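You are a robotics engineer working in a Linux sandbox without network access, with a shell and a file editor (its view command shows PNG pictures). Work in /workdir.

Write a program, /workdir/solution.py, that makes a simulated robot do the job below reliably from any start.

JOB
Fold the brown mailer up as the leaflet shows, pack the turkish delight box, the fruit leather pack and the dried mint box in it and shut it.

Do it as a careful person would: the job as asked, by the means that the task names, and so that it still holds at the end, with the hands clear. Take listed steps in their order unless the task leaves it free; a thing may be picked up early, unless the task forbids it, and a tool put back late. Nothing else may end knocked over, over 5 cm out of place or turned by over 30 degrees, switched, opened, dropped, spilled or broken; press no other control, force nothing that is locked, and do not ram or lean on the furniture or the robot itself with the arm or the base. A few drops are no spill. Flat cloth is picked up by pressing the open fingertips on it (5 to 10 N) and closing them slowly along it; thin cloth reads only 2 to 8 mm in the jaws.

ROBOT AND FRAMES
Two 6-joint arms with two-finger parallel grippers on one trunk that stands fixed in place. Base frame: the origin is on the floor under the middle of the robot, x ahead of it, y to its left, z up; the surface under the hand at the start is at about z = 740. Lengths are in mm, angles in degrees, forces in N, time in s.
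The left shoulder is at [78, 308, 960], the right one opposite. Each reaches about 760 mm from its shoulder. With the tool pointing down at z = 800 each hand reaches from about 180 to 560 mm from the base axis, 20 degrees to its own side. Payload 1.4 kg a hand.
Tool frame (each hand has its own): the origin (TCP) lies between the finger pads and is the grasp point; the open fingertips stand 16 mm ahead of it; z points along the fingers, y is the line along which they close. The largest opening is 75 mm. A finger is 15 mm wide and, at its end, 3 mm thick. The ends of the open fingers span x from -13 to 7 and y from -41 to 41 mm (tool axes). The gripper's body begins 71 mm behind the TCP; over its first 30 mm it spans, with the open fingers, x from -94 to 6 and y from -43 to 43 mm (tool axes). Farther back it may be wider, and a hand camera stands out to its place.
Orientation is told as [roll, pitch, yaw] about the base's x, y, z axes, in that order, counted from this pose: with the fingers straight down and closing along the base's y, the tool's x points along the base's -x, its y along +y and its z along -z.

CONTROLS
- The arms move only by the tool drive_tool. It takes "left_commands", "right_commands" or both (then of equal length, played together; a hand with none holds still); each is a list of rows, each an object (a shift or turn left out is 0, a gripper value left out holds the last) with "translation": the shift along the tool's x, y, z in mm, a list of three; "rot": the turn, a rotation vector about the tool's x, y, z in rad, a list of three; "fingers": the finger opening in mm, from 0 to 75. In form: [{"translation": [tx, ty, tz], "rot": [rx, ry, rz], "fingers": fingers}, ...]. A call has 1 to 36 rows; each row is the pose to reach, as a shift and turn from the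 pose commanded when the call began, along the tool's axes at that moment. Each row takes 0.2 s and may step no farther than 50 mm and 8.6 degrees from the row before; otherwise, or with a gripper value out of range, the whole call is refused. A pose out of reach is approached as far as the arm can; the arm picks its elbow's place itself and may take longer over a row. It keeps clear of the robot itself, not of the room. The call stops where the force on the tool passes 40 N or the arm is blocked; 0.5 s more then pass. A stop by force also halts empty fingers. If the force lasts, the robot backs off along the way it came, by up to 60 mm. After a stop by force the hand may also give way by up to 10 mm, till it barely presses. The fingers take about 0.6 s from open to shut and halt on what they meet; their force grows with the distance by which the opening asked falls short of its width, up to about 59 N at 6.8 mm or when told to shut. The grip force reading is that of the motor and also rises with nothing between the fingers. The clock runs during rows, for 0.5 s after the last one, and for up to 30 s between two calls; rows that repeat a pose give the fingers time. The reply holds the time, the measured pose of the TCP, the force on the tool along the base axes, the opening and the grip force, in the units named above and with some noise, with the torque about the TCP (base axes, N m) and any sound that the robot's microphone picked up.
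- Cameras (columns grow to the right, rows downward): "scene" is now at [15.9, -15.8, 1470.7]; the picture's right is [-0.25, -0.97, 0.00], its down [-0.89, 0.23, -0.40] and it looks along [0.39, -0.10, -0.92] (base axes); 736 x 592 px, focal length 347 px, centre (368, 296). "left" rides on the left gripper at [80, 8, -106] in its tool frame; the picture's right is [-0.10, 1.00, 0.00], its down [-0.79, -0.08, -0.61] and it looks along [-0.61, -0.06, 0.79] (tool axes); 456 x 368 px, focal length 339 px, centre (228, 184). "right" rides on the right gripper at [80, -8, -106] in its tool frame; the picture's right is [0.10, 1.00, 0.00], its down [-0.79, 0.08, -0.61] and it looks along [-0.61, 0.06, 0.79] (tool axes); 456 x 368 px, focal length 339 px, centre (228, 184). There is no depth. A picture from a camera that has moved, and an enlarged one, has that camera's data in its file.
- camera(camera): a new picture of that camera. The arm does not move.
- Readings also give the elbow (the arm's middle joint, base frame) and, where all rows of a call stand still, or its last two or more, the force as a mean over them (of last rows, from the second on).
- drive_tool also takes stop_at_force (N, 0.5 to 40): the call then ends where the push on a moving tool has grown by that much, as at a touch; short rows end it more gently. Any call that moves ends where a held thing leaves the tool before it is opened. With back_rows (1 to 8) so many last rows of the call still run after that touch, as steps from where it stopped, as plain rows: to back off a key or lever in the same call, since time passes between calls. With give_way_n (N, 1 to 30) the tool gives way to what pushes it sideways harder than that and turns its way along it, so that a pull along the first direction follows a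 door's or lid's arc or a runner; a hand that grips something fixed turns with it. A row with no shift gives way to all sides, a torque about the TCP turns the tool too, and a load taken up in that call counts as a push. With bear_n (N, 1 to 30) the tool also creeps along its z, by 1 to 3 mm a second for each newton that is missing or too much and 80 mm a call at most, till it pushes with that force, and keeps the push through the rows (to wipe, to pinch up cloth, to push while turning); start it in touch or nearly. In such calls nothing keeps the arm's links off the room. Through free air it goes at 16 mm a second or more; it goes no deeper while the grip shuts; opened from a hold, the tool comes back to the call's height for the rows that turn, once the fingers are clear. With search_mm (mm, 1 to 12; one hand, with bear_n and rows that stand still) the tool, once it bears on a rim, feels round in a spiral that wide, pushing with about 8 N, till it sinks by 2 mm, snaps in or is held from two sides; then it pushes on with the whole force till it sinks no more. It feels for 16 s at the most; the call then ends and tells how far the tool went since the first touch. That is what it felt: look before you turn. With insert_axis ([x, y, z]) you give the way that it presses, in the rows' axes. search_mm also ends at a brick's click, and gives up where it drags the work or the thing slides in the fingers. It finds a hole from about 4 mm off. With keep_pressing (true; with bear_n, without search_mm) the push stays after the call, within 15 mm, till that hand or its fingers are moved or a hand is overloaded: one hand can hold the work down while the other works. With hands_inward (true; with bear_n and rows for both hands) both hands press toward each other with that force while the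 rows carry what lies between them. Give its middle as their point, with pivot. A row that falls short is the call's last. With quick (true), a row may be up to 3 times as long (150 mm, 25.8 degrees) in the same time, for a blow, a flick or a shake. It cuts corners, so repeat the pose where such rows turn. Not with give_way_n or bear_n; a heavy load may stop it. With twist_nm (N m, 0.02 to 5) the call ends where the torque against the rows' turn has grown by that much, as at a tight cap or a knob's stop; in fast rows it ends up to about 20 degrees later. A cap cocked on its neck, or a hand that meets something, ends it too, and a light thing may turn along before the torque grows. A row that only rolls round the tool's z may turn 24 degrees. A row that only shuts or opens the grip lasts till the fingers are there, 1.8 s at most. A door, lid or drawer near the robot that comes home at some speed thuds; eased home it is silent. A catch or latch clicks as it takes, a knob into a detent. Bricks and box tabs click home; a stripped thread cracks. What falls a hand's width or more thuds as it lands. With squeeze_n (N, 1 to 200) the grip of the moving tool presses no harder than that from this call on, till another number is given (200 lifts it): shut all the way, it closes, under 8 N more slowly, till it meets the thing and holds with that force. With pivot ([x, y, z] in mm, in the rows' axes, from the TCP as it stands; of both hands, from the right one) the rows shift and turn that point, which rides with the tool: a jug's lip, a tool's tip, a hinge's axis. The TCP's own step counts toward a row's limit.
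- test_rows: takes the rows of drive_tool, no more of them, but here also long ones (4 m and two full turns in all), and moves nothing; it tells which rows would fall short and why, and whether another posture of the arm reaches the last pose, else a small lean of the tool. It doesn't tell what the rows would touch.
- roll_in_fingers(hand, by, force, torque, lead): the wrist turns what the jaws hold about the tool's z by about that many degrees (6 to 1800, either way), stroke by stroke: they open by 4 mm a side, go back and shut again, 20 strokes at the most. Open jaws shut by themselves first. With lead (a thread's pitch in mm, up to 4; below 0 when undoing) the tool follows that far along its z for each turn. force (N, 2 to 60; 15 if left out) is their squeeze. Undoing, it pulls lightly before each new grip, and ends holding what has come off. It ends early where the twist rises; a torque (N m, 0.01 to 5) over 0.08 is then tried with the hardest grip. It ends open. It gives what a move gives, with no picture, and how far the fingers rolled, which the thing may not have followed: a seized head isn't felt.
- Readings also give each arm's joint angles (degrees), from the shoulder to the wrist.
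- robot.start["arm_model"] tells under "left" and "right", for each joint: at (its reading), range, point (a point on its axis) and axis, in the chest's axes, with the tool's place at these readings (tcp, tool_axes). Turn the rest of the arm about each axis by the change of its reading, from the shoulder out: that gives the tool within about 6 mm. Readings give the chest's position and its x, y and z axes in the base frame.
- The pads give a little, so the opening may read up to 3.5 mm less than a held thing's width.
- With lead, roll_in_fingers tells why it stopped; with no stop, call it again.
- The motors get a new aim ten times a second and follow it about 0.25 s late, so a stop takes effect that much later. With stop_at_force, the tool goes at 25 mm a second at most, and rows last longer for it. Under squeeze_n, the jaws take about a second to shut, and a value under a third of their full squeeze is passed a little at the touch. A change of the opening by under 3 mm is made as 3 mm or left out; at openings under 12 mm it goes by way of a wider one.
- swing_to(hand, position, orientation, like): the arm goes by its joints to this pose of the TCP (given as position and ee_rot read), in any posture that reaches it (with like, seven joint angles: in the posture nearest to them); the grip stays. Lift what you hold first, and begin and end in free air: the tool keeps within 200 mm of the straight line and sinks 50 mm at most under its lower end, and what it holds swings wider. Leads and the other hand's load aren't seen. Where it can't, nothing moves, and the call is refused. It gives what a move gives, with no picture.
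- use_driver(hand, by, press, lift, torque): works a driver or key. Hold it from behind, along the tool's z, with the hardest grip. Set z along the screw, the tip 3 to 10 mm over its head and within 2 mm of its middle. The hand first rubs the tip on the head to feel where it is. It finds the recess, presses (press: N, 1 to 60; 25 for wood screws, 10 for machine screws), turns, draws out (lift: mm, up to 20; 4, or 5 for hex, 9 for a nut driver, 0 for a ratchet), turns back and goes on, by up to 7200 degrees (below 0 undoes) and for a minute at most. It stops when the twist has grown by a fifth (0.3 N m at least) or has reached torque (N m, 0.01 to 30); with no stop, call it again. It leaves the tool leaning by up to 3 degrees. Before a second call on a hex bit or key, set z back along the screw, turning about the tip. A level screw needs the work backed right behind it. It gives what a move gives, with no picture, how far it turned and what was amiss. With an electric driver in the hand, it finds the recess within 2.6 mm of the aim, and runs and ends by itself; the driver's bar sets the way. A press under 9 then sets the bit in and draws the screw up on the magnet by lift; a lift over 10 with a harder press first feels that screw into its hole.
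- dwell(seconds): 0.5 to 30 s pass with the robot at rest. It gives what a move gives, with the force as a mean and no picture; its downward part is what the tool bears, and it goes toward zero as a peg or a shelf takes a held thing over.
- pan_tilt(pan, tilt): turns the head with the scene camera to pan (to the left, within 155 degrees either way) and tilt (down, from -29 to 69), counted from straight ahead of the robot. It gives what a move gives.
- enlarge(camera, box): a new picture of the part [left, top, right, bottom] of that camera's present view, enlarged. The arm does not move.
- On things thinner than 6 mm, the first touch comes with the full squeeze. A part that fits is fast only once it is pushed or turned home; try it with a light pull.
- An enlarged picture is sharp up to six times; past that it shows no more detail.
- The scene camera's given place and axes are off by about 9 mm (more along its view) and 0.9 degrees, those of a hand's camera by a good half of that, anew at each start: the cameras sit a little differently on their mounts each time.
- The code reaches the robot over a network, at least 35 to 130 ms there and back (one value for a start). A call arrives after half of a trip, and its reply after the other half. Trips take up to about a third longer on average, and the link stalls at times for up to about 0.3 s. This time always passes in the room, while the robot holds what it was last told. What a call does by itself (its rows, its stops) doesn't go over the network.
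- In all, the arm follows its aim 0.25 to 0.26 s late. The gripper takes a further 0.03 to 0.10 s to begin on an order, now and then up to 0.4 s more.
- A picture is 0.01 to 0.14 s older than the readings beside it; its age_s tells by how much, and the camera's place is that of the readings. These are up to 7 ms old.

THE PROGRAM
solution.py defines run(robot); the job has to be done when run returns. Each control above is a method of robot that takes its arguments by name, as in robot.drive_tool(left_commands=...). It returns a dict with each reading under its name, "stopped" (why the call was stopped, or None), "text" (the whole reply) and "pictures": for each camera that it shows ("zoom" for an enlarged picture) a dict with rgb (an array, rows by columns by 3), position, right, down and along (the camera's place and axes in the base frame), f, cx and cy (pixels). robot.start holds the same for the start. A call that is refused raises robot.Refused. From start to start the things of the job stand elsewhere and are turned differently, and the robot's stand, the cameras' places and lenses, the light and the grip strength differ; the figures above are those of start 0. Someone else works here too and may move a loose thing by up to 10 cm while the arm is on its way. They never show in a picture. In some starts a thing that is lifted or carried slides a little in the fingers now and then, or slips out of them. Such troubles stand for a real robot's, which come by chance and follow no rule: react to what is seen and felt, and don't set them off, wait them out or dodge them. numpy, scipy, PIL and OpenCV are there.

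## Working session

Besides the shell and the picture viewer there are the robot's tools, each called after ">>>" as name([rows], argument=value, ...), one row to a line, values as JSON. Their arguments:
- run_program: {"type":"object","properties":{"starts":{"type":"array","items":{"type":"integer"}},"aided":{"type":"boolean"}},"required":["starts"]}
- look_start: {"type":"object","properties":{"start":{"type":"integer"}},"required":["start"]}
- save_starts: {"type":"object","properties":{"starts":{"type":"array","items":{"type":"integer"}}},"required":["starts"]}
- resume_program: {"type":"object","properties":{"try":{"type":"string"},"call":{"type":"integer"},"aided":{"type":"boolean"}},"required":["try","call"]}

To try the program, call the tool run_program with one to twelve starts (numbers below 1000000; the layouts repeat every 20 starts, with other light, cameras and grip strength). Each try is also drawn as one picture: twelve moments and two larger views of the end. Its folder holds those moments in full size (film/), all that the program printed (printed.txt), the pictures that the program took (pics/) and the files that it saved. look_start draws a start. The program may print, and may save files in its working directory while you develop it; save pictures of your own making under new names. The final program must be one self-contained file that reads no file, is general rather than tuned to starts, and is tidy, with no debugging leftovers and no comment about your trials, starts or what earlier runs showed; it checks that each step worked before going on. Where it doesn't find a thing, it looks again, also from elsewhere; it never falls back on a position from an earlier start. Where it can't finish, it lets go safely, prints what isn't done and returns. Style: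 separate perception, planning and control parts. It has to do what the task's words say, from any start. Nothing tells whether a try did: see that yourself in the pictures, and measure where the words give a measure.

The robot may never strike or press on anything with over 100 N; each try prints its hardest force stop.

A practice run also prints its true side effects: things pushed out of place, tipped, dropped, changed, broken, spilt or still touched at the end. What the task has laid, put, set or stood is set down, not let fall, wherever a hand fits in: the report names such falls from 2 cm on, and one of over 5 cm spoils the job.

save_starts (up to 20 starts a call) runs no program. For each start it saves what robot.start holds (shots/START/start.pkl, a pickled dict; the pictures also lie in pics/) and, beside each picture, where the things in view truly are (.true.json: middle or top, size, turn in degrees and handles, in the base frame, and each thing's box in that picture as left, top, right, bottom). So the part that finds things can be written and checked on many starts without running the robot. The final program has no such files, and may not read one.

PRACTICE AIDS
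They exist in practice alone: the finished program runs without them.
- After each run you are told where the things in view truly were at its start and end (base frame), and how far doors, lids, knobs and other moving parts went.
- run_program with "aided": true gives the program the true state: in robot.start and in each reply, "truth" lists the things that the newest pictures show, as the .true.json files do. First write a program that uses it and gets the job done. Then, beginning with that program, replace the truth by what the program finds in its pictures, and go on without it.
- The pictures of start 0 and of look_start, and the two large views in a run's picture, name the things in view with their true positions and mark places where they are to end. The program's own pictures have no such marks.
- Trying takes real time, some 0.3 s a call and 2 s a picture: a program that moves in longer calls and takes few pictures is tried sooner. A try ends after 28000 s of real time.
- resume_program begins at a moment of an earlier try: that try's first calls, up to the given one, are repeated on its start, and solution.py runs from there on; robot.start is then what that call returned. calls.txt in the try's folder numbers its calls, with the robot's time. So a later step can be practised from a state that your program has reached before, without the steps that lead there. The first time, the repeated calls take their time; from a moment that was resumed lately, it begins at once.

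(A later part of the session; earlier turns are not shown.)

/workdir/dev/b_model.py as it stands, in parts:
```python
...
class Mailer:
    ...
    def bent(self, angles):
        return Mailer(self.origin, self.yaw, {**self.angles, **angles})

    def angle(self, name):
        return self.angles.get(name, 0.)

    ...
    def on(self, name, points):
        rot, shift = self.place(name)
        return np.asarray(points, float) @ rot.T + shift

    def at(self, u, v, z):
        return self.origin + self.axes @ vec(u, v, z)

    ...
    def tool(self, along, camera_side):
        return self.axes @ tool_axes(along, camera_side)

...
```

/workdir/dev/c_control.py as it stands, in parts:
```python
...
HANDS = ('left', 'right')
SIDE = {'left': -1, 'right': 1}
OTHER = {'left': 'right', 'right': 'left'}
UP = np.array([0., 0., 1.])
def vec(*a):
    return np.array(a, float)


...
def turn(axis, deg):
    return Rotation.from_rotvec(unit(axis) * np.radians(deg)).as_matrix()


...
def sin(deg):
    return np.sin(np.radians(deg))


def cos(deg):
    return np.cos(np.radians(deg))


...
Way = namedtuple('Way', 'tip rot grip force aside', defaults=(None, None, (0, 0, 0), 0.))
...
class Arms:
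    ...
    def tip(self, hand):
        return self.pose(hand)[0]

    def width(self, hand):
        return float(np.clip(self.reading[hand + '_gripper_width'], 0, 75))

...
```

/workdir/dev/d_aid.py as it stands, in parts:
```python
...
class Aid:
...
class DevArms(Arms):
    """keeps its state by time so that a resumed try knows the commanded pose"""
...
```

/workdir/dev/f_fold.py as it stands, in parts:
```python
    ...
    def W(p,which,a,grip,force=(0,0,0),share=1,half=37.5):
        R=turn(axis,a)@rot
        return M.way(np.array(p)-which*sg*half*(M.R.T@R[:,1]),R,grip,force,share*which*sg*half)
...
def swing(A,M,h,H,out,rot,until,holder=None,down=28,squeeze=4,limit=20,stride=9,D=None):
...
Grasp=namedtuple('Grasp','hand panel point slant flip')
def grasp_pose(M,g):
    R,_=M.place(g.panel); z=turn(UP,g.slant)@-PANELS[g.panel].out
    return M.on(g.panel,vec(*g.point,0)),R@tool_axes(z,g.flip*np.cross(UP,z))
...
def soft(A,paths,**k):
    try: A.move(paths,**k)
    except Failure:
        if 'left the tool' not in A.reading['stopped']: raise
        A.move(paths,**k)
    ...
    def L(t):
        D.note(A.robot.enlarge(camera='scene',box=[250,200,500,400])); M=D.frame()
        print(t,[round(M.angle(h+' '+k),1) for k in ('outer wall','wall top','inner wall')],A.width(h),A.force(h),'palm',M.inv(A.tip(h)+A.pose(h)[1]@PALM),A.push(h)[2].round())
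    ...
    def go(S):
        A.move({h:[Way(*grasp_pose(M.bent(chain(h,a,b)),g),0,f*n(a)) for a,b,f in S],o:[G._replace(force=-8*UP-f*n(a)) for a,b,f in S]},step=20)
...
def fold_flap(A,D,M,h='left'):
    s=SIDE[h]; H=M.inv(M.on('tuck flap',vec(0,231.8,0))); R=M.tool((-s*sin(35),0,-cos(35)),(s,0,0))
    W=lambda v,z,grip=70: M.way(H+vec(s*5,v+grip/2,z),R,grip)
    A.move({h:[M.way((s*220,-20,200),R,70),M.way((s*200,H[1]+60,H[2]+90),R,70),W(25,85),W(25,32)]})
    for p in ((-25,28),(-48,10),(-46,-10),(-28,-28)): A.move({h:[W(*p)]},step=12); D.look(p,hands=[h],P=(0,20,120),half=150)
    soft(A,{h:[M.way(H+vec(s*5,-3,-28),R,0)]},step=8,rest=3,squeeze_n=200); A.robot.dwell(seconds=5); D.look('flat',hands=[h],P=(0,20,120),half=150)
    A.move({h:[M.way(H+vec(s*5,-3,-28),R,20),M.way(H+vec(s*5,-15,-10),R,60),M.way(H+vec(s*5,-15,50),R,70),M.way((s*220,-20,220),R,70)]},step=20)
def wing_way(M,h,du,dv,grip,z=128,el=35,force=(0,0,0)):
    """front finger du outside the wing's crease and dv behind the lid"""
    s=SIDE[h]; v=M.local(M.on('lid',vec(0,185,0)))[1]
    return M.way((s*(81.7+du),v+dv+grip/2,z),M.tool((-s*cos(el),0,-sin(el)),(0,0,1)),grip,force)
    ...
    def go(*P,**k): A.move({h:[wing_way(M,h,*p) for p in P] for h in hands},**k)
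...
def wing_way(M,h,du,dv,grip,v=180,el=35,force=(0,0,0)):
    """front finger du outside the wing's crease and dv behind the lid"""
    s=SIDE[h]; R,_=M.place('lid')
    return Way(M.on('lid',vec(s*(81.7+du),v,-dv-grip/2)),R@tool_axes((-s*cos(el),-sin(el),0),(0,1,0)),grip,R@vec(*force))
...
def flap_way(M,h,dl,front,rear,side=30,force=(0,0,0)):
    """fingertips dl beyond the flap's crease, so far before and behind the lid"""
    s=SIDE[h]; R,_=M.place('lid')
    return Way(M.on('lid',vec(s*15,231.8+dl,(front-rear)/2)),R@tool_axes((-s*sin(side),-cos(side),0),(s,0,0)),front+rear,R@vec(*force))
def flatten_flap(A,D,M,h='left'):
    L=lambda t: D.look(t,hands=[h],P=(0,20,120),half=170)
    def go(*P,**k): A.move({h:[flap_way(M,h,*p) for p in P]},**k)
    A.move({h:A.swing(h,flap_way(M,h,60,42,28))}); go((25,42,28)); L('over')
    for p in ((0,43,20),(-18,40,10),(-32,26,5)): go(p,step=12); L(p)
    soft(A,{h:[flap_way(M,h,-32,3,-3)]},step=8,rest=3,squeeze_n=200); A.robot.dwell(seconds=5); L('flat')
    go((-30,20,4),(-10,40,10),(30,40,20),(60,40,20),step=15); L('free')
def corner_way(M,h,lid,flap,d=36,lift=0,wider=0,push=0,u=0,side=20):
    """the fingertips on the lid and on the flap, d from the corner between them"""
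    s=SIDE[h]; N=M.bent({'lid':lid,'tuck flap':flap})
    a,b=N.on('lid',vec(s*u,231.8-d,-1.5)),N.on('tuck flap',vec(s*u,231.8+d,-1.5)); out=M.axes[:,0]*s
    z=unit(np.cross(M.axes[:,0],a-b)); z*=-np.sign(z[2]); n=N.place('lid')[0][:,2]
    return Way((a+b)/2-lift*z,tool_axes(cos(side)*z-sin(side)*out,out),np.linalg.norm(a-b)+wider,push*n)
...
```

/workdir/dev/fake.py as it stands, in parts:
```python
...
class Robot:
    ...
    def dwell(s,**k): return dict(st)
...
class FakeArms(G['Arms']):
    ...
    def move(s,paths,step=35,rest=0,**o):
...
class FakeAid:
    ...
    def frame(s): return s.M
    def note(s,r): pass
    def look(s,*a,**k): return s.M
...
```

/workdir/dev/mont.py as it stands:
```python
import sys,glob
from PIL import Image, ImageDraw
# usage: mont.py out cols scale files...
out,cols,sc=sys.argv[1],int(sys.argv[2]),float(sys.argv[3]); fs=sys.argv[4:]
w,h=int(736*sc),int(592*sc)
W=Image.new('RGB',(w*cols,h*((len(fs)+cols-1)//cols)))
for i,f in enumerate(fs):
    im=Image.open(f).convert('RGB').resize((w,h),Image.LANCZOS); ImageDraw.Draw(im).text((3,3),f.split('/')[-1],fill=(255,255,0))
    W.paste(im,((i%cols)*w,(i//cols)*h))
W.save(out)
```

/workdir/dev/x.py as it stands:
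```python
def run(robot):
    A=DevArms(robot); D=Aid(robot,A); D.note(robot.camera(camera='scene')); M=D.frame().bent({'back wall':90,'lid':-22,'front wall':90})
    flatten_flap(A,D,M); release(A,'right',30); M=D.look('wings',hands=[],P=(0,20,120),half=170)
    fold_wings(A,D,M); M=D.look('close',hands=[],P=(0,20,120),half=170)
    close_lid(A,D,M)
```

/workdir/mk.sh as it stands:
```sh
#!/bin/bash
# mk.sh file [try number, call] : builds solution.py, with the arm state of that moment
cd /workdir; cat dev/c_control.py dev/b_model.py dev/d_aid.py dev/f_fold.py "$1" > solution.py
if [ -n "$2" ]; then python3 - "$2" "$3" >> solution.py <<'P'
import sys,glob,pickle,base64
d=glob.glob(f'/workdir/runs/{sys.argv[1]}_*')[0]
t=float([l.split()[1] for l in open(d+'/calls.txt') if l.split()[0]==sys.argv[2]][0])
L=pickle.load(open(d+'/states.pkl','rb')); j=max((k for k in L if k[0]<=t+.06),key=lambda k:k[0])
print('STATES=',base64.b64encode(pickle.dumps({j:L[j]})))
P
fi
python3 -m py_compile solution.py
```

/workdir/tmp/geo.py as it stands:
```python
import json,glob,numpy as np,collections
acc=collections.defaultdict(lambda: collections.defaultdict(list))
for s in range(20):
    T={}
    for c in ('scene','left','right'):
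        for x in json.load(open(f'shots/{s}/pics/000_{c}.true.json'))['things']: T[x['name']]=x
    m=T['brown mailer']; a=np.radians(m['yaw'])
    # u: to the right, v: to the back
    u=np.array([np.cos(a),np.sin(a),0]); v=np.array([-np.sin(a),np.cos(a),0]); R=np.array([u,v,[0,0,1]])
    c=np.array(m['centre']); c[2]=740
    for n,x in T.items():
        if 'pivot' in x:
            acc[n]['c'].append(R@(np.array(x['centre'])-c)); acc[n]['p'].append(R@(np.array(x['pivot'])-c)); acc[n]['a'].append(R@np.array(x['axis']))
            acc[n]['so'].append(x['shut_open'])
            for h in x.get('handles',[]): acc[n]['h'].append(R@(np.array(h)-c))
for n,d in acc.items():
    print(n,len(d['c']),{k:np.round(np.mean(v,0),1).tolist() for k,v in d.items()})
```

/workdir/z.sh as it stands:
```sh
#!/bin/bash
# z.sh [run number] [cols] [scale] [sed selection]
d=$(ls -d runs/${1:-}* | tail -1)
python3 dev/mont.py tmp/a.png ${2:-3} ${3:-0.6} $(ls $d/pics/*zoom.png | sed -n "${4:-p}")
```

View /workdir/tmp/a.png

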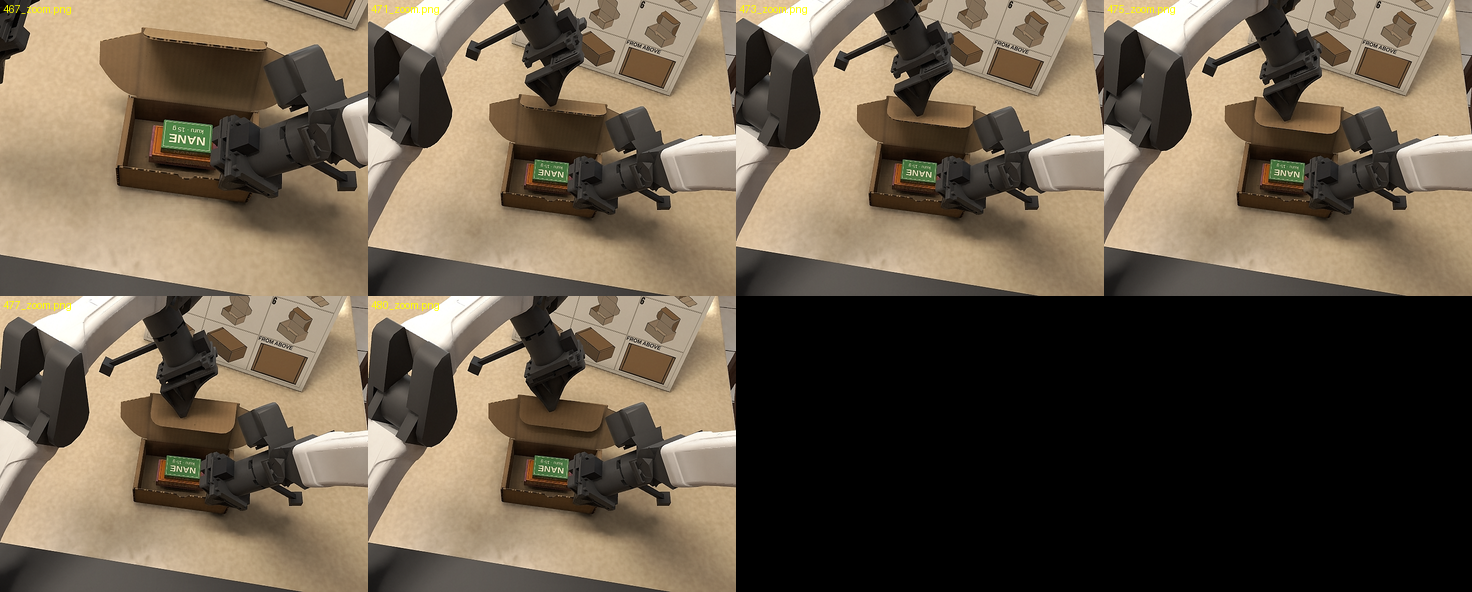

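```bash
cd /workdir && python3 - <<'E'
s=open('dev/f_fold.py').read()
s=s.replace("""rest=3,squeeze_n=200); A.robot.dwell(seconds=5); L('flat')
    go((-30,20,4)""","""rest=3,squeeze_n=200)
    A.move({h:[flap_way(M.bent({'lid':a}),h,-32,3,-3,force=(0,-2,1.5*(a>0))) for a in (-8,4,16)]},step=12); A.robot.dwell(seconds=5); L('flat')
    M=M.bent({'lid':2}); go((-32,3,-3))
    go((-30,20,4)""")
open('dev/f_fold.py','w').write(s)
E
./mk.sh dev/x.py 066 398 && python3 dev/fake.py 371 1 -88 "{'front wall':89,'back wall':90,'lid':-5}"
```

```text
move 1 flatten_flap:696 left leans 19
move 2 go:695 left leans 13
move 3 go:695 left leans 11
move 4 go:695 left leans 6
move 5 go:695 left leans 4
move 6 soft:547 left leans 4
move 11 fold_wings:680 right leans 6
move 23 close_lid:710 left leans 5
move 24 close_lid:711 left leans 3
dry run done
```

>>> resume_program(try="066_start7", call=398, aided=true)

```text
start 7: the program ran to its end; ended at 757 s after 57 calls; force stops 0; side effects: parcel lid is still touched; parcel flap is still touched; picture: runs/069_start7/film.png
truly, at the start (base frame, mm): brown mailer middle [322.0, -32.0, 741.0], turned -76.0 degrees; turkish delight box middle [512.0, 265.0, 751.0], turned 23.0 degrees; brown mailer inside top [326.0, -31.0, 743.0], turned -76.0 degrees; fruit leather pack middle [563.0, 176.0, 749.0], turned 8.0 degrees; dried mint box middle [366.0, 329.0, 749.0], turned 113.0 degrees; brown mailer right outer wall middle [352.0, -155.0, 741.0], turned to -0.0 degrees (shut 90.0, open 0.0); brown mailer front wall middle [236.0, -53.0, 741.0], turned to 0.0 degrees (shut 90.0, open 0.0); brown mailer back wall middle [409.0, -11.0, 741.0], turned to -0.0 degrees (shut 90.0, open 0.0); brown mailer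 right front ear middle [265.0, -165.0, 741.0], turned to -0.0 degrees (shut 90.0, open 0.0); brown mailer right back ear middle [435.0, -123.0, 741.0], turned to 0.0 degrees (shut 90.0, open 0.0); brown mailer right wall top middle [361.0, -189.0, 741.0], turned to 0.0 degrees (shut 90.0, open 0.0); brown mailer right inner wall middle [369.0, -224.0, 741.0], turned to 0.0 degrees (shut 90.0, open 0.0); brown mailer left outer wall middle [293.0, 90.0, 741.0], turned to -0.0 degrees (shut 90.0, open 0.0); brown mailer left inner wall middle [276.0, 159.0, 741.0], turned to 0.0 degrees (shut 90.0, open 0.0); brown mailer left front ear middle [210.0, 59.0, 741.0], turned to -0.0 degrees (shut 90.0, open 0.0); brown mailer left back ear middle [380.0, 100.0, 741.0], turned to 0.0 degrees (shut 90.0, open 0.0)
truly, at the end (base frame, mm): brown mailer middle [339.0, 19.0, 742.0], turned -88.0 degrees; turkish delight box middle [356.0, 23.0, 754.0], turned -87.0 degrees; fruit leather pack middle [351.0, 25.0, 774.0], turned -87.0 degrees; dried mint box middle [355.0, 21.0, 792.0], turned 94.0 degrees; brown mailer lid middle [371.0, 20.0, 857.0], turned to 23.4 degrees (shut 90.0, open 0.0); brown mailer tuck flap middle [348.0, 19.0, 877.0], turned to 154.0 degrees (shut 90.0, open 0.0); brown mailer left lid wing middle [346.0, 103.0, 847.0], turned to 85.9 degrees (shut 90.0, open 0.0); brown mailer left wall top middle [336.0, 109.0, 807.0], turned to 88.4 degrees (shut 90.0, open 0.0); brown mailer back wall middle [395.0, 21.0, 774.0], turned to 91.2 degrees (shut 90.0, open 0.0); brown mailer left outer wall middle [336.0, 112.0, 774.0], turned to 89.6 degrees (shut 90.0, open 0.0); brown mailer front wall middle [283.0, 17.0, 774.0], turned to 90.6 degrees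 (shut 90.0, open 0.0); brown mailer right lid wing middle [358.0, -78.0, 849.0], turned to 49.3 degrees (shut 90.0, open 0.0); brown mailer right wall top middle [342.0, -71.0, 806.0], turned to 95.3 degrees (shut 90.0, open 0.0); brown mailer right inner wall middle [342.0, -68.0, 774.0], turned to 85.1 degrees (shut 90.0, open 0.0); brown mailer right back ear middle [373.0, -70.0, 772.0], turned to 89.5 degrees (shut 90.0, open 0.0); brown mailer right outer wall middle [343.0, -75.0, 774.0], turned to 89.5 degrees (shut 90.0, open 0.0)
truly, parts that move: brown mailer right outer wall turns from 90 (shut) to 0 (open) degrees: -0 at the start, -0 to 89.6 on the way, 89.5 at the end; brown mailer front wall turns from 90 (shut) to 0 (open) degrees: 0 at the start, 0 to 91.2 on the way, 90.6 at the end; brown mailer back wall turns from 90 (shut) to 0 (open) degrees: -0 at the start, -0 to 91.2 on the way, 91.2 at the end; brown mailer right front ear turns from 90 (shut) to 0 (open) degrees: -0 at the start, -0 to -0 on the way, -0 at the end; brown mailer right back ear turns from 90 (shut) to 0 (open) degrees: 0 at the start, 0 to 89.5 on the way, 89.5 at the end; brown mailer right wall top turns from 90 (shut) to 0 (open) degrees: 0 at the start, 0 to 95.3 on the way, 95.3 at the end; brown mailer right inner wall turns from 90 (shut) to 0 (open) degrees: 0 at the start, 0 to 95.6 on the way, 85.1 at the end; brown mailer left outer wall turns from 90 (shut) to 0 (open) degrees: -0 at the start, -0 to 89.6 on the way, 89.6 at the end
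04 | [373.0, 0.0, 741.0] -89.0 0 |
[2.2, 1.9]
[pinched] liw=91 low=90 lwt=89 lid=2 rbe=90 riw=95 row=90 rwt=84 tuck=104 | [371.0, 0.0, 742.0] -89.0 0 |
[bent] liw=91 llw=87 low=90 lwt=89 lid=8 rbe=90 riw=95 rlw=92 row=90 rwt=84 tuck=104 | [376.0, -2.0, 744.0] -87.0 3 |
[free] liw=91 llw=49 low=90 lwt=89 lid=4 rbe=90 riw=95 rlw=52 row=90 rwt=84 tuck=104 | [377.0, -1.0, 741.0] -87.0 0 |
[(28, 26, 16)] liw=91 llw=52 low=90 lwt=89 lid=4 rbe=90 riw=95 rlw=54 row=90 rwt=84 tuck=104 | [377.0, -1.0, 741.0] -87.0 0 |
[(8, 36, 10)] liw=91 llw=77 low=90 lwt=89 lid=8 rbe=90 riw=95 rlw=79 row=90 rwt=84 tuck=104 | [377.0, 0.0, 741.0] -87.0 0 |
[(-12, 36, 6)] liw=91 llw=114 low=90 lwt=89 lid=2 rbe=90 riw=95 rlw=94 row=90 rwt=84 tuck=104 | [377.0, 5.0, 741.0] -88.0 0 |
[(-28, 26, 4)] B=90 liw=91 llw=150 lwt=88 lid=2 rbe=90 riw=95 rlw=95 row=90 rwt=84 tuck=104 | [377.0, 21.0, 741.0] -87.0 0 |
[flat] B=91 liw=91 llw=172 lwt=88 lid=1 rbe=90 riw=96 rlw=61 row=90 rwt=84 tuck=104 | [372.0, 24.0, 741.0] -87.0 0 |
[9.2, 0.0]
[free] liw=91 llw=86 low=90 lwt=88 lid=-4 rbe=90 riw=96 rlw=54 row=90 rwt=84 tuck=104 | [372.0, 35.0, 741.0] -92.0 0 |
[close] liw=91 llw=86 low=90 lwt=88 lid=-4 rbe=90 riw=96 rlw=54 row=90 rwt=84 tuck=104 | [372.0, 35.0, 741.0] -92.0 0 |
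[over] B=90 liw=91 llw=86 lwt=88 lid=2 rbe=90 riw=96 rlw=54 row=90 rwt=84 tuck=104 | [374.0, 22.0, 741.0] -96.0 0 | l:[-32.9  39.2 217.2] e[ 2.9 -0.2  0.9] w74.5 F[-0.1  0.1 -0.2]
[near] B=90 F=91 liw=91 llw=86 low=90 lwt=88 lid=4 rbe=90 rlw=54 rwt=84 tuck=104 | [374.0, 22.0, 741.0] -96.0 0 | l:[-31.3  17.6 160.7] e[2.8 2.6 1.4] w74.5 F[ 0.3 -0.2 -1. ]
[on] B=91 F=91 liw=91 llw=86 low=90 lwt=88 lid=15 rbe=90 rlw=54 rwt=84 tuck=109 | [359.0, 23.0, 741.0] -93.0 0 | l:[-30.2  10.6 141.5] e[2.5 1.1 4.4] w57.0 F[ 0.4 -1.6 -1.7]
[48] B=91 F=91 liw=91 llw=86 low=90 lwt=88 lid=17 riw=94 rlw=53 rwt=86 tuck=138 | [349.0, 22.0, 741.0] -90.0 0 | l:[-28.1  17.  121.3] e[ 5.5 12.8 10.2] w41.9 F[ 0.4 -2.6 -4.3]
[57] B=91 F=91 liw=91 llw=86 low=90 lwt=88 lid=23 riw=85 rlw=52 rwt=95 tuck=140 | [349.0, 22.0, 742.0] -90.0 0 | l:[-26.4  14.6 114.9] e[ 7.4 16.4 16.1] w41.9 F[ 0.5 -1.6 -6.3]
[63] B=91 F=91 liw=91 llw=86 low=90 lwt=88 lid=23 riw=85 rlw=51 rwt=95 tuck=146 | [349.0, 22.0, 742.0] -90.0 1 | l:[-25.4  18.5 115.3] e[ 8.6 23.3 25.2] w42.4 F[ 1.1 -2.6 -7.3]
[70] B=91 F=91 liw=91 llw=86 low=90 lwt=88 lid=23 rbe=90 riw=85 rlw=49 rwt=95 tuck=154 | [339.0, 19.0, 742.0] -88.0 0 | l:[-21.9  29.5 111.7] e[15.  25.2 32. ] w42.4 F[ 0.3 -3.4 -7.6]
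```

```bash
cd /workdir && cut -c1-200 runs/069*/printed.txt | sed -n 6,18p; ./z.sh 069 4 0.5 '17,30p'
```

```text
[flat] B=91 F=91 llw=1 lwt=89 lid=17 rbe=90 riw=95 rlw=1 row=90 rwt=84 tuck=172 | [372.0, 0.0, 741.0] -89.0 0 | l:[-11.4  28.7 151.3] e[ 3.6 -3.4 10.4] w5.1 F[ 1.6  2.  -7.2]
[free] B=90 F=91 liw=91 llw=1 lid=4 rbe=90 riw=95 rlw=1 row=90 rwt=84 tuck=104 | [372.0, 0.0, 741.0] -89.0 0 | l:[-14.7  40.5 234.3] e[ 0.3 -0.  -2.1] w60.5 F[0.1 0.1 0.2]
[wings] B=90 F=91 llw=1 lwt=89 lid=3 rbe=90 riw=95 rlw=1 row=90 rwt=84 tuck=104 | [373.0, 0.0, 741.0] -89.0 0 |
[2.2, 1.9]
[pinched] liw=91 low=90 lwt=89 lid=2 rbe=90 riw=95 row=90 rwt=84 tuck=104 | [371.0, 0.0, 742.0] -89.0 0 |
[bent] liw=91 llw=87 low=90 lwt=89 lid=8 rbe=90 riw=95 rlw=92 row=90 rwt=84 tuck=104 | [376.0, -2.0, 744.0] -87.0 3 |
[free] liw=91 llw=49 low=90 lwt=89 lid=4 rbe=90 riw=95 rlw=52 row=90 rwt=84 tuck=104 | [377.0, -1.0, 741.0] -87.0 0 |
[(28, 26, 16)] liw=91 llw=52 low=90 lwt=89 lid=4 rbe=90 riw=95 rlw=54 row=90 rwt=84 tuck=104 | [377.0, -1.0, 741.0] -87.0 0 |
[(8, 36, 10)] liw=91 llw=77 low=90 lwt=89 lid=8 rbe=90 riw=95 rlw=79 row=90 rwt=84 tuck=104 | [377.0, 0.0, 741.0] -87.0 0 |
[(-12, 36, 6)] liw=91 llw=114 low=90 lwt=89 lid=2 rbe=90 riw=95 rlw=94 row=90 rwt=84 tuck=104 | [377.0, 5.0, 741.0] -88.0 0 |
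[(-28, 26, 4)] B=90 liw=91 llw=150 lwt=88 lid=2 rbe=90 riw=95 rlw=95 row=90 rwt=84 tuck=104 | [377.0, 21.0, 741.0] -87.0 0 |
[flat] B=91 liw=91 llw=172 lwt=88 lid=1 rbe=90 riw=96 rlw=61 row=90 rwt=84 tuck=104 | [372.0, 24.0, 741.0] -87.0 0 |
[9.2, 0.0]
```

View /workdir/tmp/a.png

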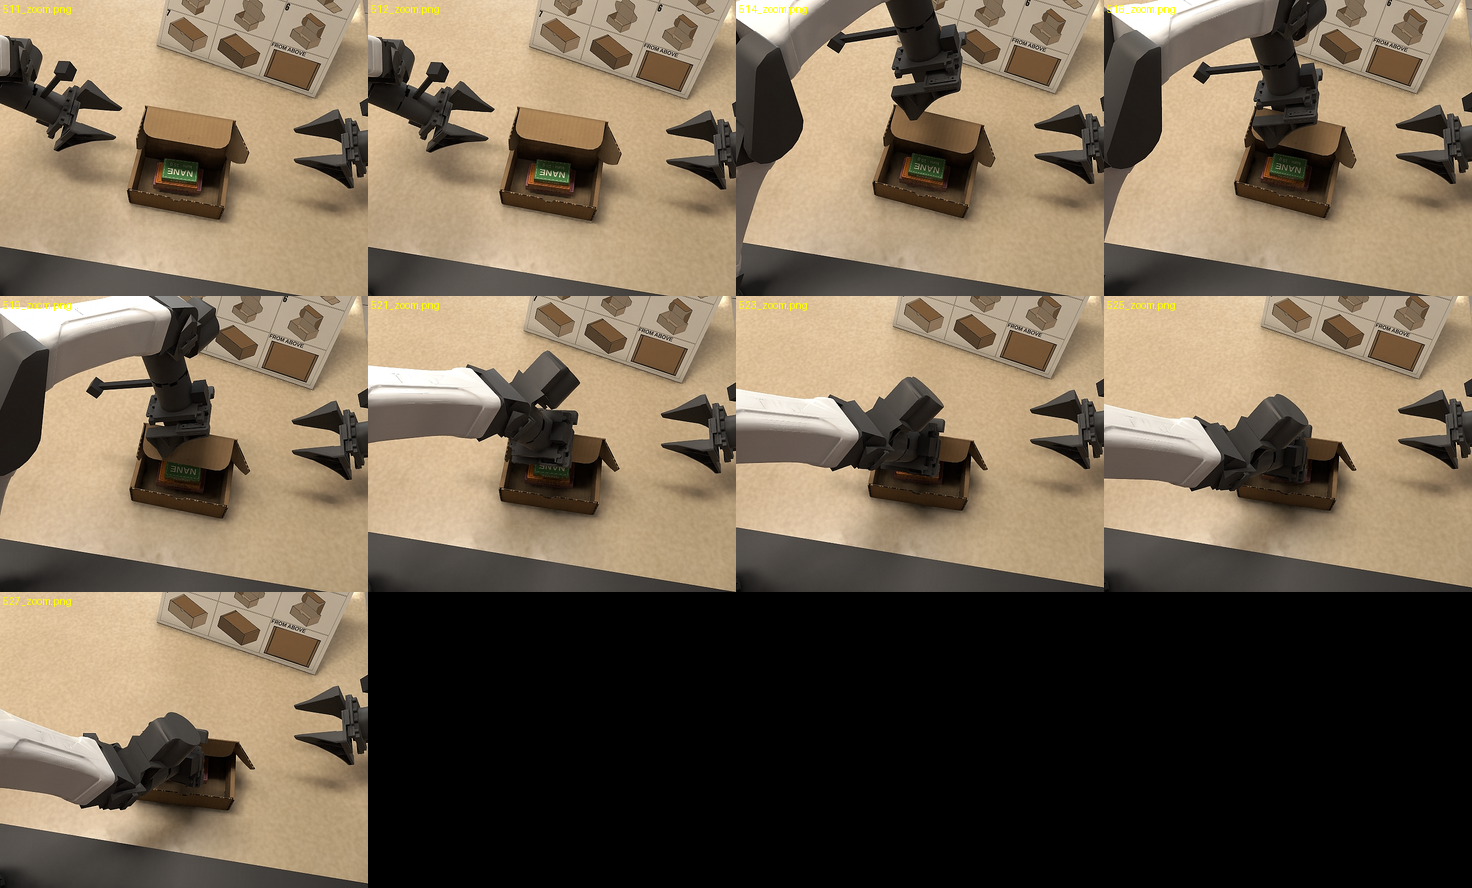

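```bash
cd /workdir && cat >> dev/f_fold.py <<'E'
def fold_wings(A,D,M):
    L=lambda t: D.look(t,hands=[],P=(0,20,120),half=170)
    G={h:Grasp(h,h+' lid wing',(SIDE[h]*114,185),SIDE[h]*20,SIDE[h]) for h in HANDS}; W=lambda h,a,back=0,grip=0,f=0: (lambda t,r: Way(t-back*r[:,2],r,grip,-f*UP))(*grasp_pose(M.bent({h+' lid wing':a}),G[h]))
    A.move({h:A.swing(h,W(h,0,70,50)._replace(tip=W(h,0,70).tip+50*UP),W(h,0,45,50)) for h in HANDS},squeeze_n=200); miss={h:A.goal[h].tip-A.tip(h) for h in HANDS}
    A.move({h:[W(h,0,0,g)._replace(tip=W(h,0).tip+miss[h]) for g in (50,0)]+[W(h,0,f=3)] for h in HANDS},step=15,rest=2); print([A.width(h) for h in HANDS]); L('pinched')
    for h in HANDS:
        o=OTHER[h]; K=A.goal[o]; inward=-SIDE[h]*M.axes[:,0]
        A.move({h:[W(h,a,f=2) for a in range(15,91,15)]},step=20); A.robot.dwell(seconds=3); L('bent')
        A.move({h:[W(h,70),W(h,50),W(h,50,0,30),W(h,50,0,30),W(h,45,50,30)]},step=20)
        A.move({h:A.swing(h,wing_way(M,h,85,15,30))+[wing_way(M,h,36,8,30)]})
        for *p,f in ((28,26,16,0),(8,36,10,2.5),(-12,36,6,4),(-28,26,4,3)):
            A.move({h:[wing_way(M,h,*p,force=(-f,0,0))],o:[K._replace(force=K.force-f*inward)]},step=12); L(p)
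        soft(A,{h:[wing_way(M,h,-28,3,-3)],o:[K]},step=8,rest=3); A.move({h:[wing_way(M,h,-28,3,-3,force=(0,-3,0))]}); L('flat'); print(A.width(h))
    def go(a,*P,**k): A.move({h:[wing_way(M.bent({'lid':a}),h,*p)._replace(force=-3*UP*(p[1]<4)) for p in P] for h in HANDS},**k)
    for a in (18,34,50): go(a,(-28,3,-3),step=12)
    A.robot.dwell(seconds=5); L('tilted'); go(24,(-28,3,-3),step=12)
    go(24,(-26,20,4),(-10,40,10),(30,40,20),(80,40,20,200),step=15); L('free')
def close_lid(A,D,M,h='left'):
    L=lambda t: D.look(t,hands=[h],P=(0,20,100),half=170); W=lambda *a,f=0,**k: corner_way(M,h,*a,u=25,**k)._replace(force=-f*UP); t=M.angle('lid')
    A.move({h:A.swing(h,W(t,104,lift=70,wider=12),W(t,104,lift=35,wider=12))}); L('over')
    A.move({h:[W(t,104,wider=4)]},step=12); L('on')
    A.move({h:[W(t+10,110,f=2.5),W(48,113,f=3)]},step=10); L(48)
    for a in (57,63,70): A.move({h:[W(a,113,f=3)]},step=8); L(a)
    o=OTHER[h]; s=SIDE[o]; R=M.tool((-s*.5,0,-1),(s,0,0)); P=lambda a,up=0,f=0,l=205: Way(M.bent({'lid':a}).on('lid',vec(s*48,l,-2-up)),R,0,-f*UP)
    A.move({o:A.swing(o,P(70,70),P(70,25))}); A.move({o:[P(70),P(70,f=3.5)]},step=8); L('second')
    A.move({h:[W(70,113,wider=22),W(70,113,wider=22,lift=60),W(70,113,wider=22,lift=80)._replace(tip=M.at(-170,-80,190))]},step=15); L('first off')
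    for a,f in ((80,4),(90,5),(90,12)): A.move({o:[P(a,f=f)]},step=6,rest=2); D.look((a,f),hands=[o],P=(0,20,100),half=170)
    A.robot.dwell(seconds=4); A.move({o:[P(90,f=3),P(90,10),P(90,25),P(90,70)]},step=6); L('end')
E
cat > dev/x.py <<'E'
def run(robot):
    A=DevArms(robot); D=Aid(robot,A); D.note(robot.camera(camera='scene')); M=D.frame().bent({'back wall':90,'front wall':90})
    fold_wings(A,D,M); M=D.look('close',hands=[],P=(0,20,120),half=170)
    close_lid(A,D,M.bent({'back wall':90}))
E
sed -n 412,422p runs/069*/calls.txt
```

```text
412 691.9 s enlarge
413 692.9 s drive_tool
414 695.4 s drive_tool
415 695.5 s enlarge
416 698.3 s drive_tool
417 698.4 s enlarge
418 701.8 s drive_tool
419 704.6 s drive_tool
420 704.8 s enlarge
421 709.0 s drive_tool
422 713.6 s dwell
```

```bash
cd /workdir && ./mk.sh dev/x.py 069 417 && python3 dev/fake.py 371 1 -88 "{'front wall':89,'back wall':90,'lid':3}"
```

```text
move 26 close_lid:734 left leans 29
move 27 close_lid:735 left leans 20
move 28 close_lid:736 left leans 11
move 32 close_lid:739 ARMS 24 ('fing', 'fing', 30)/31
move 33 close_lid:739 ARMS 4 ('fing', 'fing', 5)/6
move 34 close_lid:740 ARMS 1 ('fing', 'plate', 3)/17
dry run done
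```

```bash
cd /workdir && cat >> dev/f_fold.py <<'E'
def close_lid(A,D,M,h='left'):
    L=lambda t: D.look(t,hands=[h],P=(0,20,100),half=170); W=lambda *a,f=0,**k: corner_way(M,h,*a,u=5,**k)._replace(force=-f*UP); t=M.angle('lid'); s=SIDE[h]
    A.move({h:A.swing(h,W(t,104,lift=70,wider=12),W(t,104,lift=35,wider=12))}); L('over')
    A.move({h:[W(t,104,wider=4)]},step=12); L('on')
    A.move({h:[W(t+10,110,f=2.5),W(48,113,f=3)]},step=10); L(48)
    for a in (56,61,66): A.move({h:[W(a,113,f=3)]},step=8); L(a)
    def P(a,back,grip,f,up=0):
        R=turn(M.axes[:,0],back)@M.tool((-s*sin(20),0,-cos(20)),(s,0,0)); y=R[:,1]*np.sign(R[:,1]@M.axes[:,1])
        return Way(M.bent({'lid':a}).on('lid',vec(s*5,231.8-36,-1.5))-grip/2*y+up*UP,R,grip,-f*UP)
    A.move({h:[P(67,20,50,3),P(70,5,58,3)]},step=8); L('flap off')
    for a,f in ((80,4),(90,5),(90,12)): A.move({h:[P(a,0,60,f)]},step=6,rest=2); L((a,f))
    A.robot.dwell(seconds=4); A.move({h:[P(90,0,60,3),P(90,0,60,0,10),P(90,0,60,0,25),P(90,0,60,0,80)]},step=6); L('end')
E
./mk.sh dev/x.py 069 417 && python3 dev/fake.py 371 1 -88 "{'front wall':89,'back wall':90,'lid':23}"
```

```text
move 1 fold_wings:718 right leans 4
move 3 fold_wings:722 PLATE 0 ('left', 'j4', 17)/18 left leans 15
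move 4 fold_wings:723 PLATE 7 ('left', 'j4', 0)/12 left leans 22
move 5 fold_wings:724 left leans 17
move 12 fold_wings:722 PLATE 0 ('right', 'j4', 17)/18 right leans 15
move 13 fold_wings:723 PLATE 12 ('right', 'j4', 0)/12 right leans 19
move 14 fold_wings:724 right leans 14
move 26 close_lid:745 left leans 4
dry run done
```

>>> resume_program(try="069_start7", call=417, aided=true)

```text
start 7: the program ran to its end; ended at 803 s after 68 calls; force stops 0; side effects: none; picture: runs/070_start7/film.png
truly, at the start (base frame, mm): brown mailer middle [322.0, -32.0, 741.0], turned -76.0 degrees; turkish delight box middle [512.0, 265.0, 751.0], turned 23.0 degrees; brown mailer inside top [326.0, -31.0, 743.0], turned -76.0 degrees; fruit leather pack middle [563.0, 176.0, 749.0], turned 8.0 degrees; dried mint box middle [366.0, 329.0, 749.0], turned 113.0 degrees; brown mailer right outer wall middle [352.0, -155.0, 741.0], turned to -0.0 degrees (shut 90.0, open 0.0); brown mailer front wall middle [236.0, -53.0, 741.0], turned to 0.0 degrees (shut 90.0, open 0.0); brown mailer back wall middle [409.0, -11.0, 741.0], turned to -0.0 degrees (shut 90.0, open 0.0); brown mailer right front ear middle [265.0, -165.0, 741.0], turned to -0.0 degrees (shut 90.0, open 0.0); brown mailer right back ear middle [435.0, -123.0, 741.0], turned to 0.0 degrees (shut 90.0, open 0.0); brown mailer right wall top middle [361.0, -189.0, 741.0], turned to 0.0 degrees (shut 90.0, open 0.0); brown mailer right inner wall middle [369.0, -224.0, 741.0], turned to 0.0 degrees (shut 90.0, open 0.0); brown mailer left outer wall middle [293.0, 90.0, 741.0], turned to -0.0 degrees (shut 90.0, open 0.0); brown mailer left inner wall middle [276.0, 159.0, 741.0],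 turned to 0.0 degrees (shut 90.0, open 0.0); brown mailer left front ear middle [210.0, 59.0, 741.0], turned to -0.0 degrees (shut 90.0, open 0.0); brown mailer left back ear middle [380.0, 100.0, 741.0], turned to 0.0 degrees (shut 90.0, open 0.0)
truly, at the end (base frame, mm): brown mailer middle [368.0, 4.0, 741.0], turned -89.0 degrees; turkish delight box middle [380.0, 9.0, 754.0], turned -88.0 degrees; fruit leather pack middle [375.0, 12.0, 774.0], turned -88.0 degrees; dried mint box middle [379.0, 8.0, 792.0], turned 92.0 degrees; brown mailer tuck flap middle [318.0, 3.0, 821.0], turned to 105.0 degrees (shut 90.0, open 0.0); brown mailer lid middle [373.0, 4.0, 828.0], turned to 65.6 degrees (shut 90.0, open 0.0); brown mailer left lid wing middle [361.0, 80.0, 807.0], turned to 103.3 degrees (shut 90.0, open 0.0); brown mailer right wall top middle [370.0, -86.0, 807.0], turned to 83.8 degrees (shut 90.0, open 0.0); brown mailer front wall middle [311.0, 3.0, 774.0], turned to 89.5 degrees (shut 90.0, open 0.0); brown mailer left wall top middle [366.0, 94.0, 807.0], turned to 88.5 degrees (shut 90.0, open 0.0); brown mailer right lid wing middle [365.0, -73.0, 807.0], turned to 103.1 degrees (shut 90.0, open 0.0); brown mailer right outer wall middle [370.0, -90.0, 774.0], turned to 89.6 degrees (shut 90.0, open 0.0); brown mailer right back ear middle [401.0, -86.0, 772.0], turned to 89.5 degrees (shut 90.0, open 0.0); brown mailer right inner wall middle [370.0, -83.0, 775.0], turned to 95.5 degrees (shut 90.0, open 0.0); brown mailer left inner wall middle [366.0, 90.0, 775.0], turned to 90.9 degrees (shut 90.0, open 0.0); brown mailer left outer wall middle [366.0, 97.0, 774.0], turned to 89.6 degrees (shut 90.0, open 0.0)
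truly, parts that move: brown mailer right outer wall turns from 90 (shut) to 0 (open) degrees: -0 at the start, -0 to 89.6 on the way, 89.6 at the end; brown mailer front wall turns from 90 (shut) to 0 (open) degrees: 0 at the start, 0 to 91.2 on the way, 89.5 at the end; brown mailer back wall turns from 90 (shut) to 0 (open) degrees: -0 at the start, -0 to 91.2 on the way, 91.2 at the end; brown mailer right front ear turns from 90 (shut) to 0 (open) degrees: -0 at the start, -0 to -0 on the way, -0 at the end; brown mailer right back ear turns from 90 (shut) to 0 (open) degrees: 0 at the start, 0 to 89.5 on the way, 89.5 at the end; brown mailer right wall top turns from 90 (shut) to 0 (open) degrees: 0 at the start, 0 to 84 on the way, 83.8 at the end; brown mailer right inner wall turns from 90 (shut) to 0 (open) degrees: 0 at the start, 0 to 95.5 on the way, 95.5 at the end; brown mailer left outer wall turns from 90 (shut) to 0 (open) degrees: -0 at the start, -0 to 89.6 on the way, 89.6 at the end
[371.0, 3.0, 741.0] -86.0 0 |
[flat] liw=91 llw=172 low=90 lwt=88 lid=2 rbe=90 riw=96 rlw=172 row=90 rwt=84 tuck=104 | [368.0, 4.0, 741.0] -88.0 0 |
5.1
[tilted] liw=91 llw=172 low=90 lwt=88 lid=49 rbe=90 riw=96 rlw=172 row=90 rwt=84 tuck=103 | [368.0, 4.0, 741.0] -89.0 0 |
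[free] liw=91 llw=104 low=90 lwt=88 lid=18 rbe=90 riw=96 rlw=103 row=90 rwt=84 tuck=103 | [368.0, 4.0, 741.0] -89.0 0 |
[close] liw=91 llw=104 low=90 lwt=88 lid=18 rbe=90 riw=96 rlw=103 row=90 rwt=84 tuck=103 | [368.0, 4.0, 741.0] -89.0 0 |
[over] B=90 liw=91 llw=104 lwt=88 lid=18 rbe=90 riw=96 rlw=103 row=90 rwt=84 tuck=103 | [368.0, 4.0, 741.0] -89.0 0 | l:[ -4.6  19.4 176.1] e[ 0.4 -5.2 -2.3] w59.4 F[-0.2  0.8  1.7]
[on] B=90 F=91 liw=91 llw=104 lwt=88 lid=18 rbe=90 rlw=103 row=90 rwt=84 tuck=104 | [368.0, 4.0, 741.0] -89.0 0 | l:[ -4.3  11.4 147. ] e[ 0.7 -1.4  1.6] w50.5 F[0.2 0.  0.2]
[48] B=91 F=91 liw=91 llw=103 low=90 lwt=88 lid=50 riw=96 rlw=103 rwt=84 tuck=115 | [368.0, 4.0, 741.0] -89.0 0 | l:[ -2.4 -20.7 111.4] e[ 2.6 -2.6 -0.6] w41.9 F[-0.4  0.1 -2.7]
[56] B=91 F=91 liw=91 llw=103 low=90 lwt=88 lid=58 riw=96 rlw=103 rwt=84 tuck=115 | [368.0, 4.0, 741.0] -89.0 0 | l:[ -1.9 -25.8 101.2] e[ 3.1 -2.1  0. ] w42.1 F[-0.5  0.3 -3. ]
[61] B=91 F=91 liw=91 llw=103 low=90 lwt=88 lid=62 riw=96 rlw=103 rwt=84 tuck=115 | [368.0, 4.0, 741.0] -89.0 0 | l:[ -1.9 -28.4  94.8] e[ 3.1 -1.9  0.7] w41.9 F[-0.4  0.4 -3.2]
[66] B=91 F=91 liw=91 llw=103 low=90 lwt=88 lid=69 riw=96 rlw=103 rwt=84 tuck=114 | [368.0, 4.0, 741.0] -89.0 0 | l:[ -1.5 -31.6  85.3] e[ 3.5 -3.  -1.4] w42.1 F[-0.3  0.5 -3.8]
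[flap off] B=91 F=90 liw=91 llw=103 low=90 lwt=88 lid=72 riw=96 rlw=103 rwt=84 tuck=104 | [368.0, 4.0, 741.0] -89.0 0 | l:[ -4.  -37.7  88.5] e[ 1.   4.  -2.3] w59.1 F[-0.3 -1.  -1.4]
[(80, 4)] B=91 F=90 liw=91 llw=103 low=90 lwt=88 lid=83 riw=96 rlw=103 rwt=84 tuck=103 | [368.0, 4.0, 741.0] -89.0 0 | l:[ -3.9 -41.1  78. ] e[ 1.1  5.3 -2.9] w59.1 F[-0.5 -1.4 -1.5]
[(90, 5)] B=91 F=90 liw=91 llw=103 low=90 lwt=88 lid=92 riw=96 rlw=103 rwt=84 tuck=103 | [368.0, 4.0, 741.0] -89.0 0 | l:[ -2.5 -42.9  67.6] e[ 2.5  4.9 -0.4] w59.1 F[-0.4 -1.3 -3.3]
[(90, 12)] B=91 F=90 liw=91 llw=103 low=90 lwt=88 lid=92 riw=96 rlw=103 rwt=84 tuck=103 | [368.0, 4.0, 741.0] -89.0 0 | l:[ -3.5 -43.1  66.1] e[ 1.5  4.7 -1.9] w58.9 F[-0.4 -1.4 -9.5]
[end] F=90 liw=91 llw=103 lwt=88 lid=66 rbe=90 riw=96 rlw=103 row=90 rwt=84 tuck=105 | [368.0, 4.0, 741.0] -89.0 0 | l:[ -3.7 -48.3 148.9] e[ 1.3 -0.5  0.9] w58.9 F[ 0.4  0.2 -1. ]
```

```bash
cd /workdir && cut -c1-200 runs/070*/printed.txt | sed 's/liw=9. //;s/low=90 //;s/lwt=8. //;s/row=90 //;s/rwt=84 //;s/rbe=90 //' | head -22; ./z.sh 070 4 0.5 '15,30p'
```

```text
state 698.3 698.4 0.3
[2.2, 1.9]
[pinched] lid=4 riw=95 rlw=1 tuck=104 | [372.0, 0.0, 742.0] -88.0 0 |
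[bent] llw=89 lid=6 riw=95 tuck=104 | [377.0, 0.0, 742.0] -88.0 0 |
[[28, 26, 16]] llw=51 lid=4 riw=95 rlw=1 tuck=104 | [376.0, 0.0, 741.0] -88.0 0 |
[[8, 36, 10]] llw=82 lid=4 riw=95 rlw=4 tuck=104 | [371.0, -2.0, 741.0] -84.0 0 |
[[-12, 36, 6]] llw=120 lid=4 riw=95 rlw=5 tuck=104 | [370.0, -2.0, 741.0] -84.0 0 |
[[-28, 26, 4]] B=90 llw=146 lid=4 rlw=4 tuck=104 | [372.0, -1.0, 742.0] -85.0 0 |
[flat] B=90 llw=172 lid=4 rlw=4 tuck=104 | [371.0, -1.0, 742.0] -84.0 0 |
6.8
[bent] llw=172 lid=6 riw=95 rlw=92 tuck=104 | [372.0, 1.0, 744.0] -85.0 2 |
[[28, 26, 16]] llw=172 lid=3 riw=95 rlw=54 tuck=104 | [372.0, 1.0, 741.0] -85.0 0 |
[[8, 36, 10]] llw=172 lid=3 riw=95 rlw=83 tuck=104 | [372.0, 1.0, 741.0] -85.0 0 |
[[-12, 36, 6]] llw=172 lid=3 riw=95 rlw=106 tuck=104 | [372.0, 2.0, 741.0] -85.0 0 |
[[-28, 26, 4]] llw=172 lid=3 riw=95 rlw=135 tuck=104 | [371.0, 3.0, 741.0] -86.0 0 |
[flat] llw=172 lid=2 riw=96 rlw=172 tuck=104 | [368.0, 4.0, 741.0] -88.0 0 |
5.1
[tilted] llw=172 lid=49 riw=96 rlw=172 tuck=103 | [368.0, 4.0, 741.0] -89.0 0 |
[free] llw=104 lid=18 riw=96 rlw=103 tuck=103 | [368.0, 4.0, 741.0] -89.0 0 |
[close] llw=104 lid=18 riw=96 rlw=103 tuck=103 | [368.0, 4.0, 741.0] -89.0 0 |
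[over] B=90 llw=104 lid=18 riw=96 rlw=103 tuck=103 | [368.0, 4.0, 741.0] -89.0 0 | l:[ -4.6  19.4 176.1] e[ 0.4 -5.2 -2.3] w59.4 F[-0.2  0.8  1.7]
[on] B=90 F=91 llw=104 lid=18 rlw=103 tuck=104 | [368.0, 4.0, 741.0] -89.0 0 | l:[ -4.3  11.4 147. ] e[ 0.7 -1.4  1.6] w50.5 F[0.2 0.  0.2]
```

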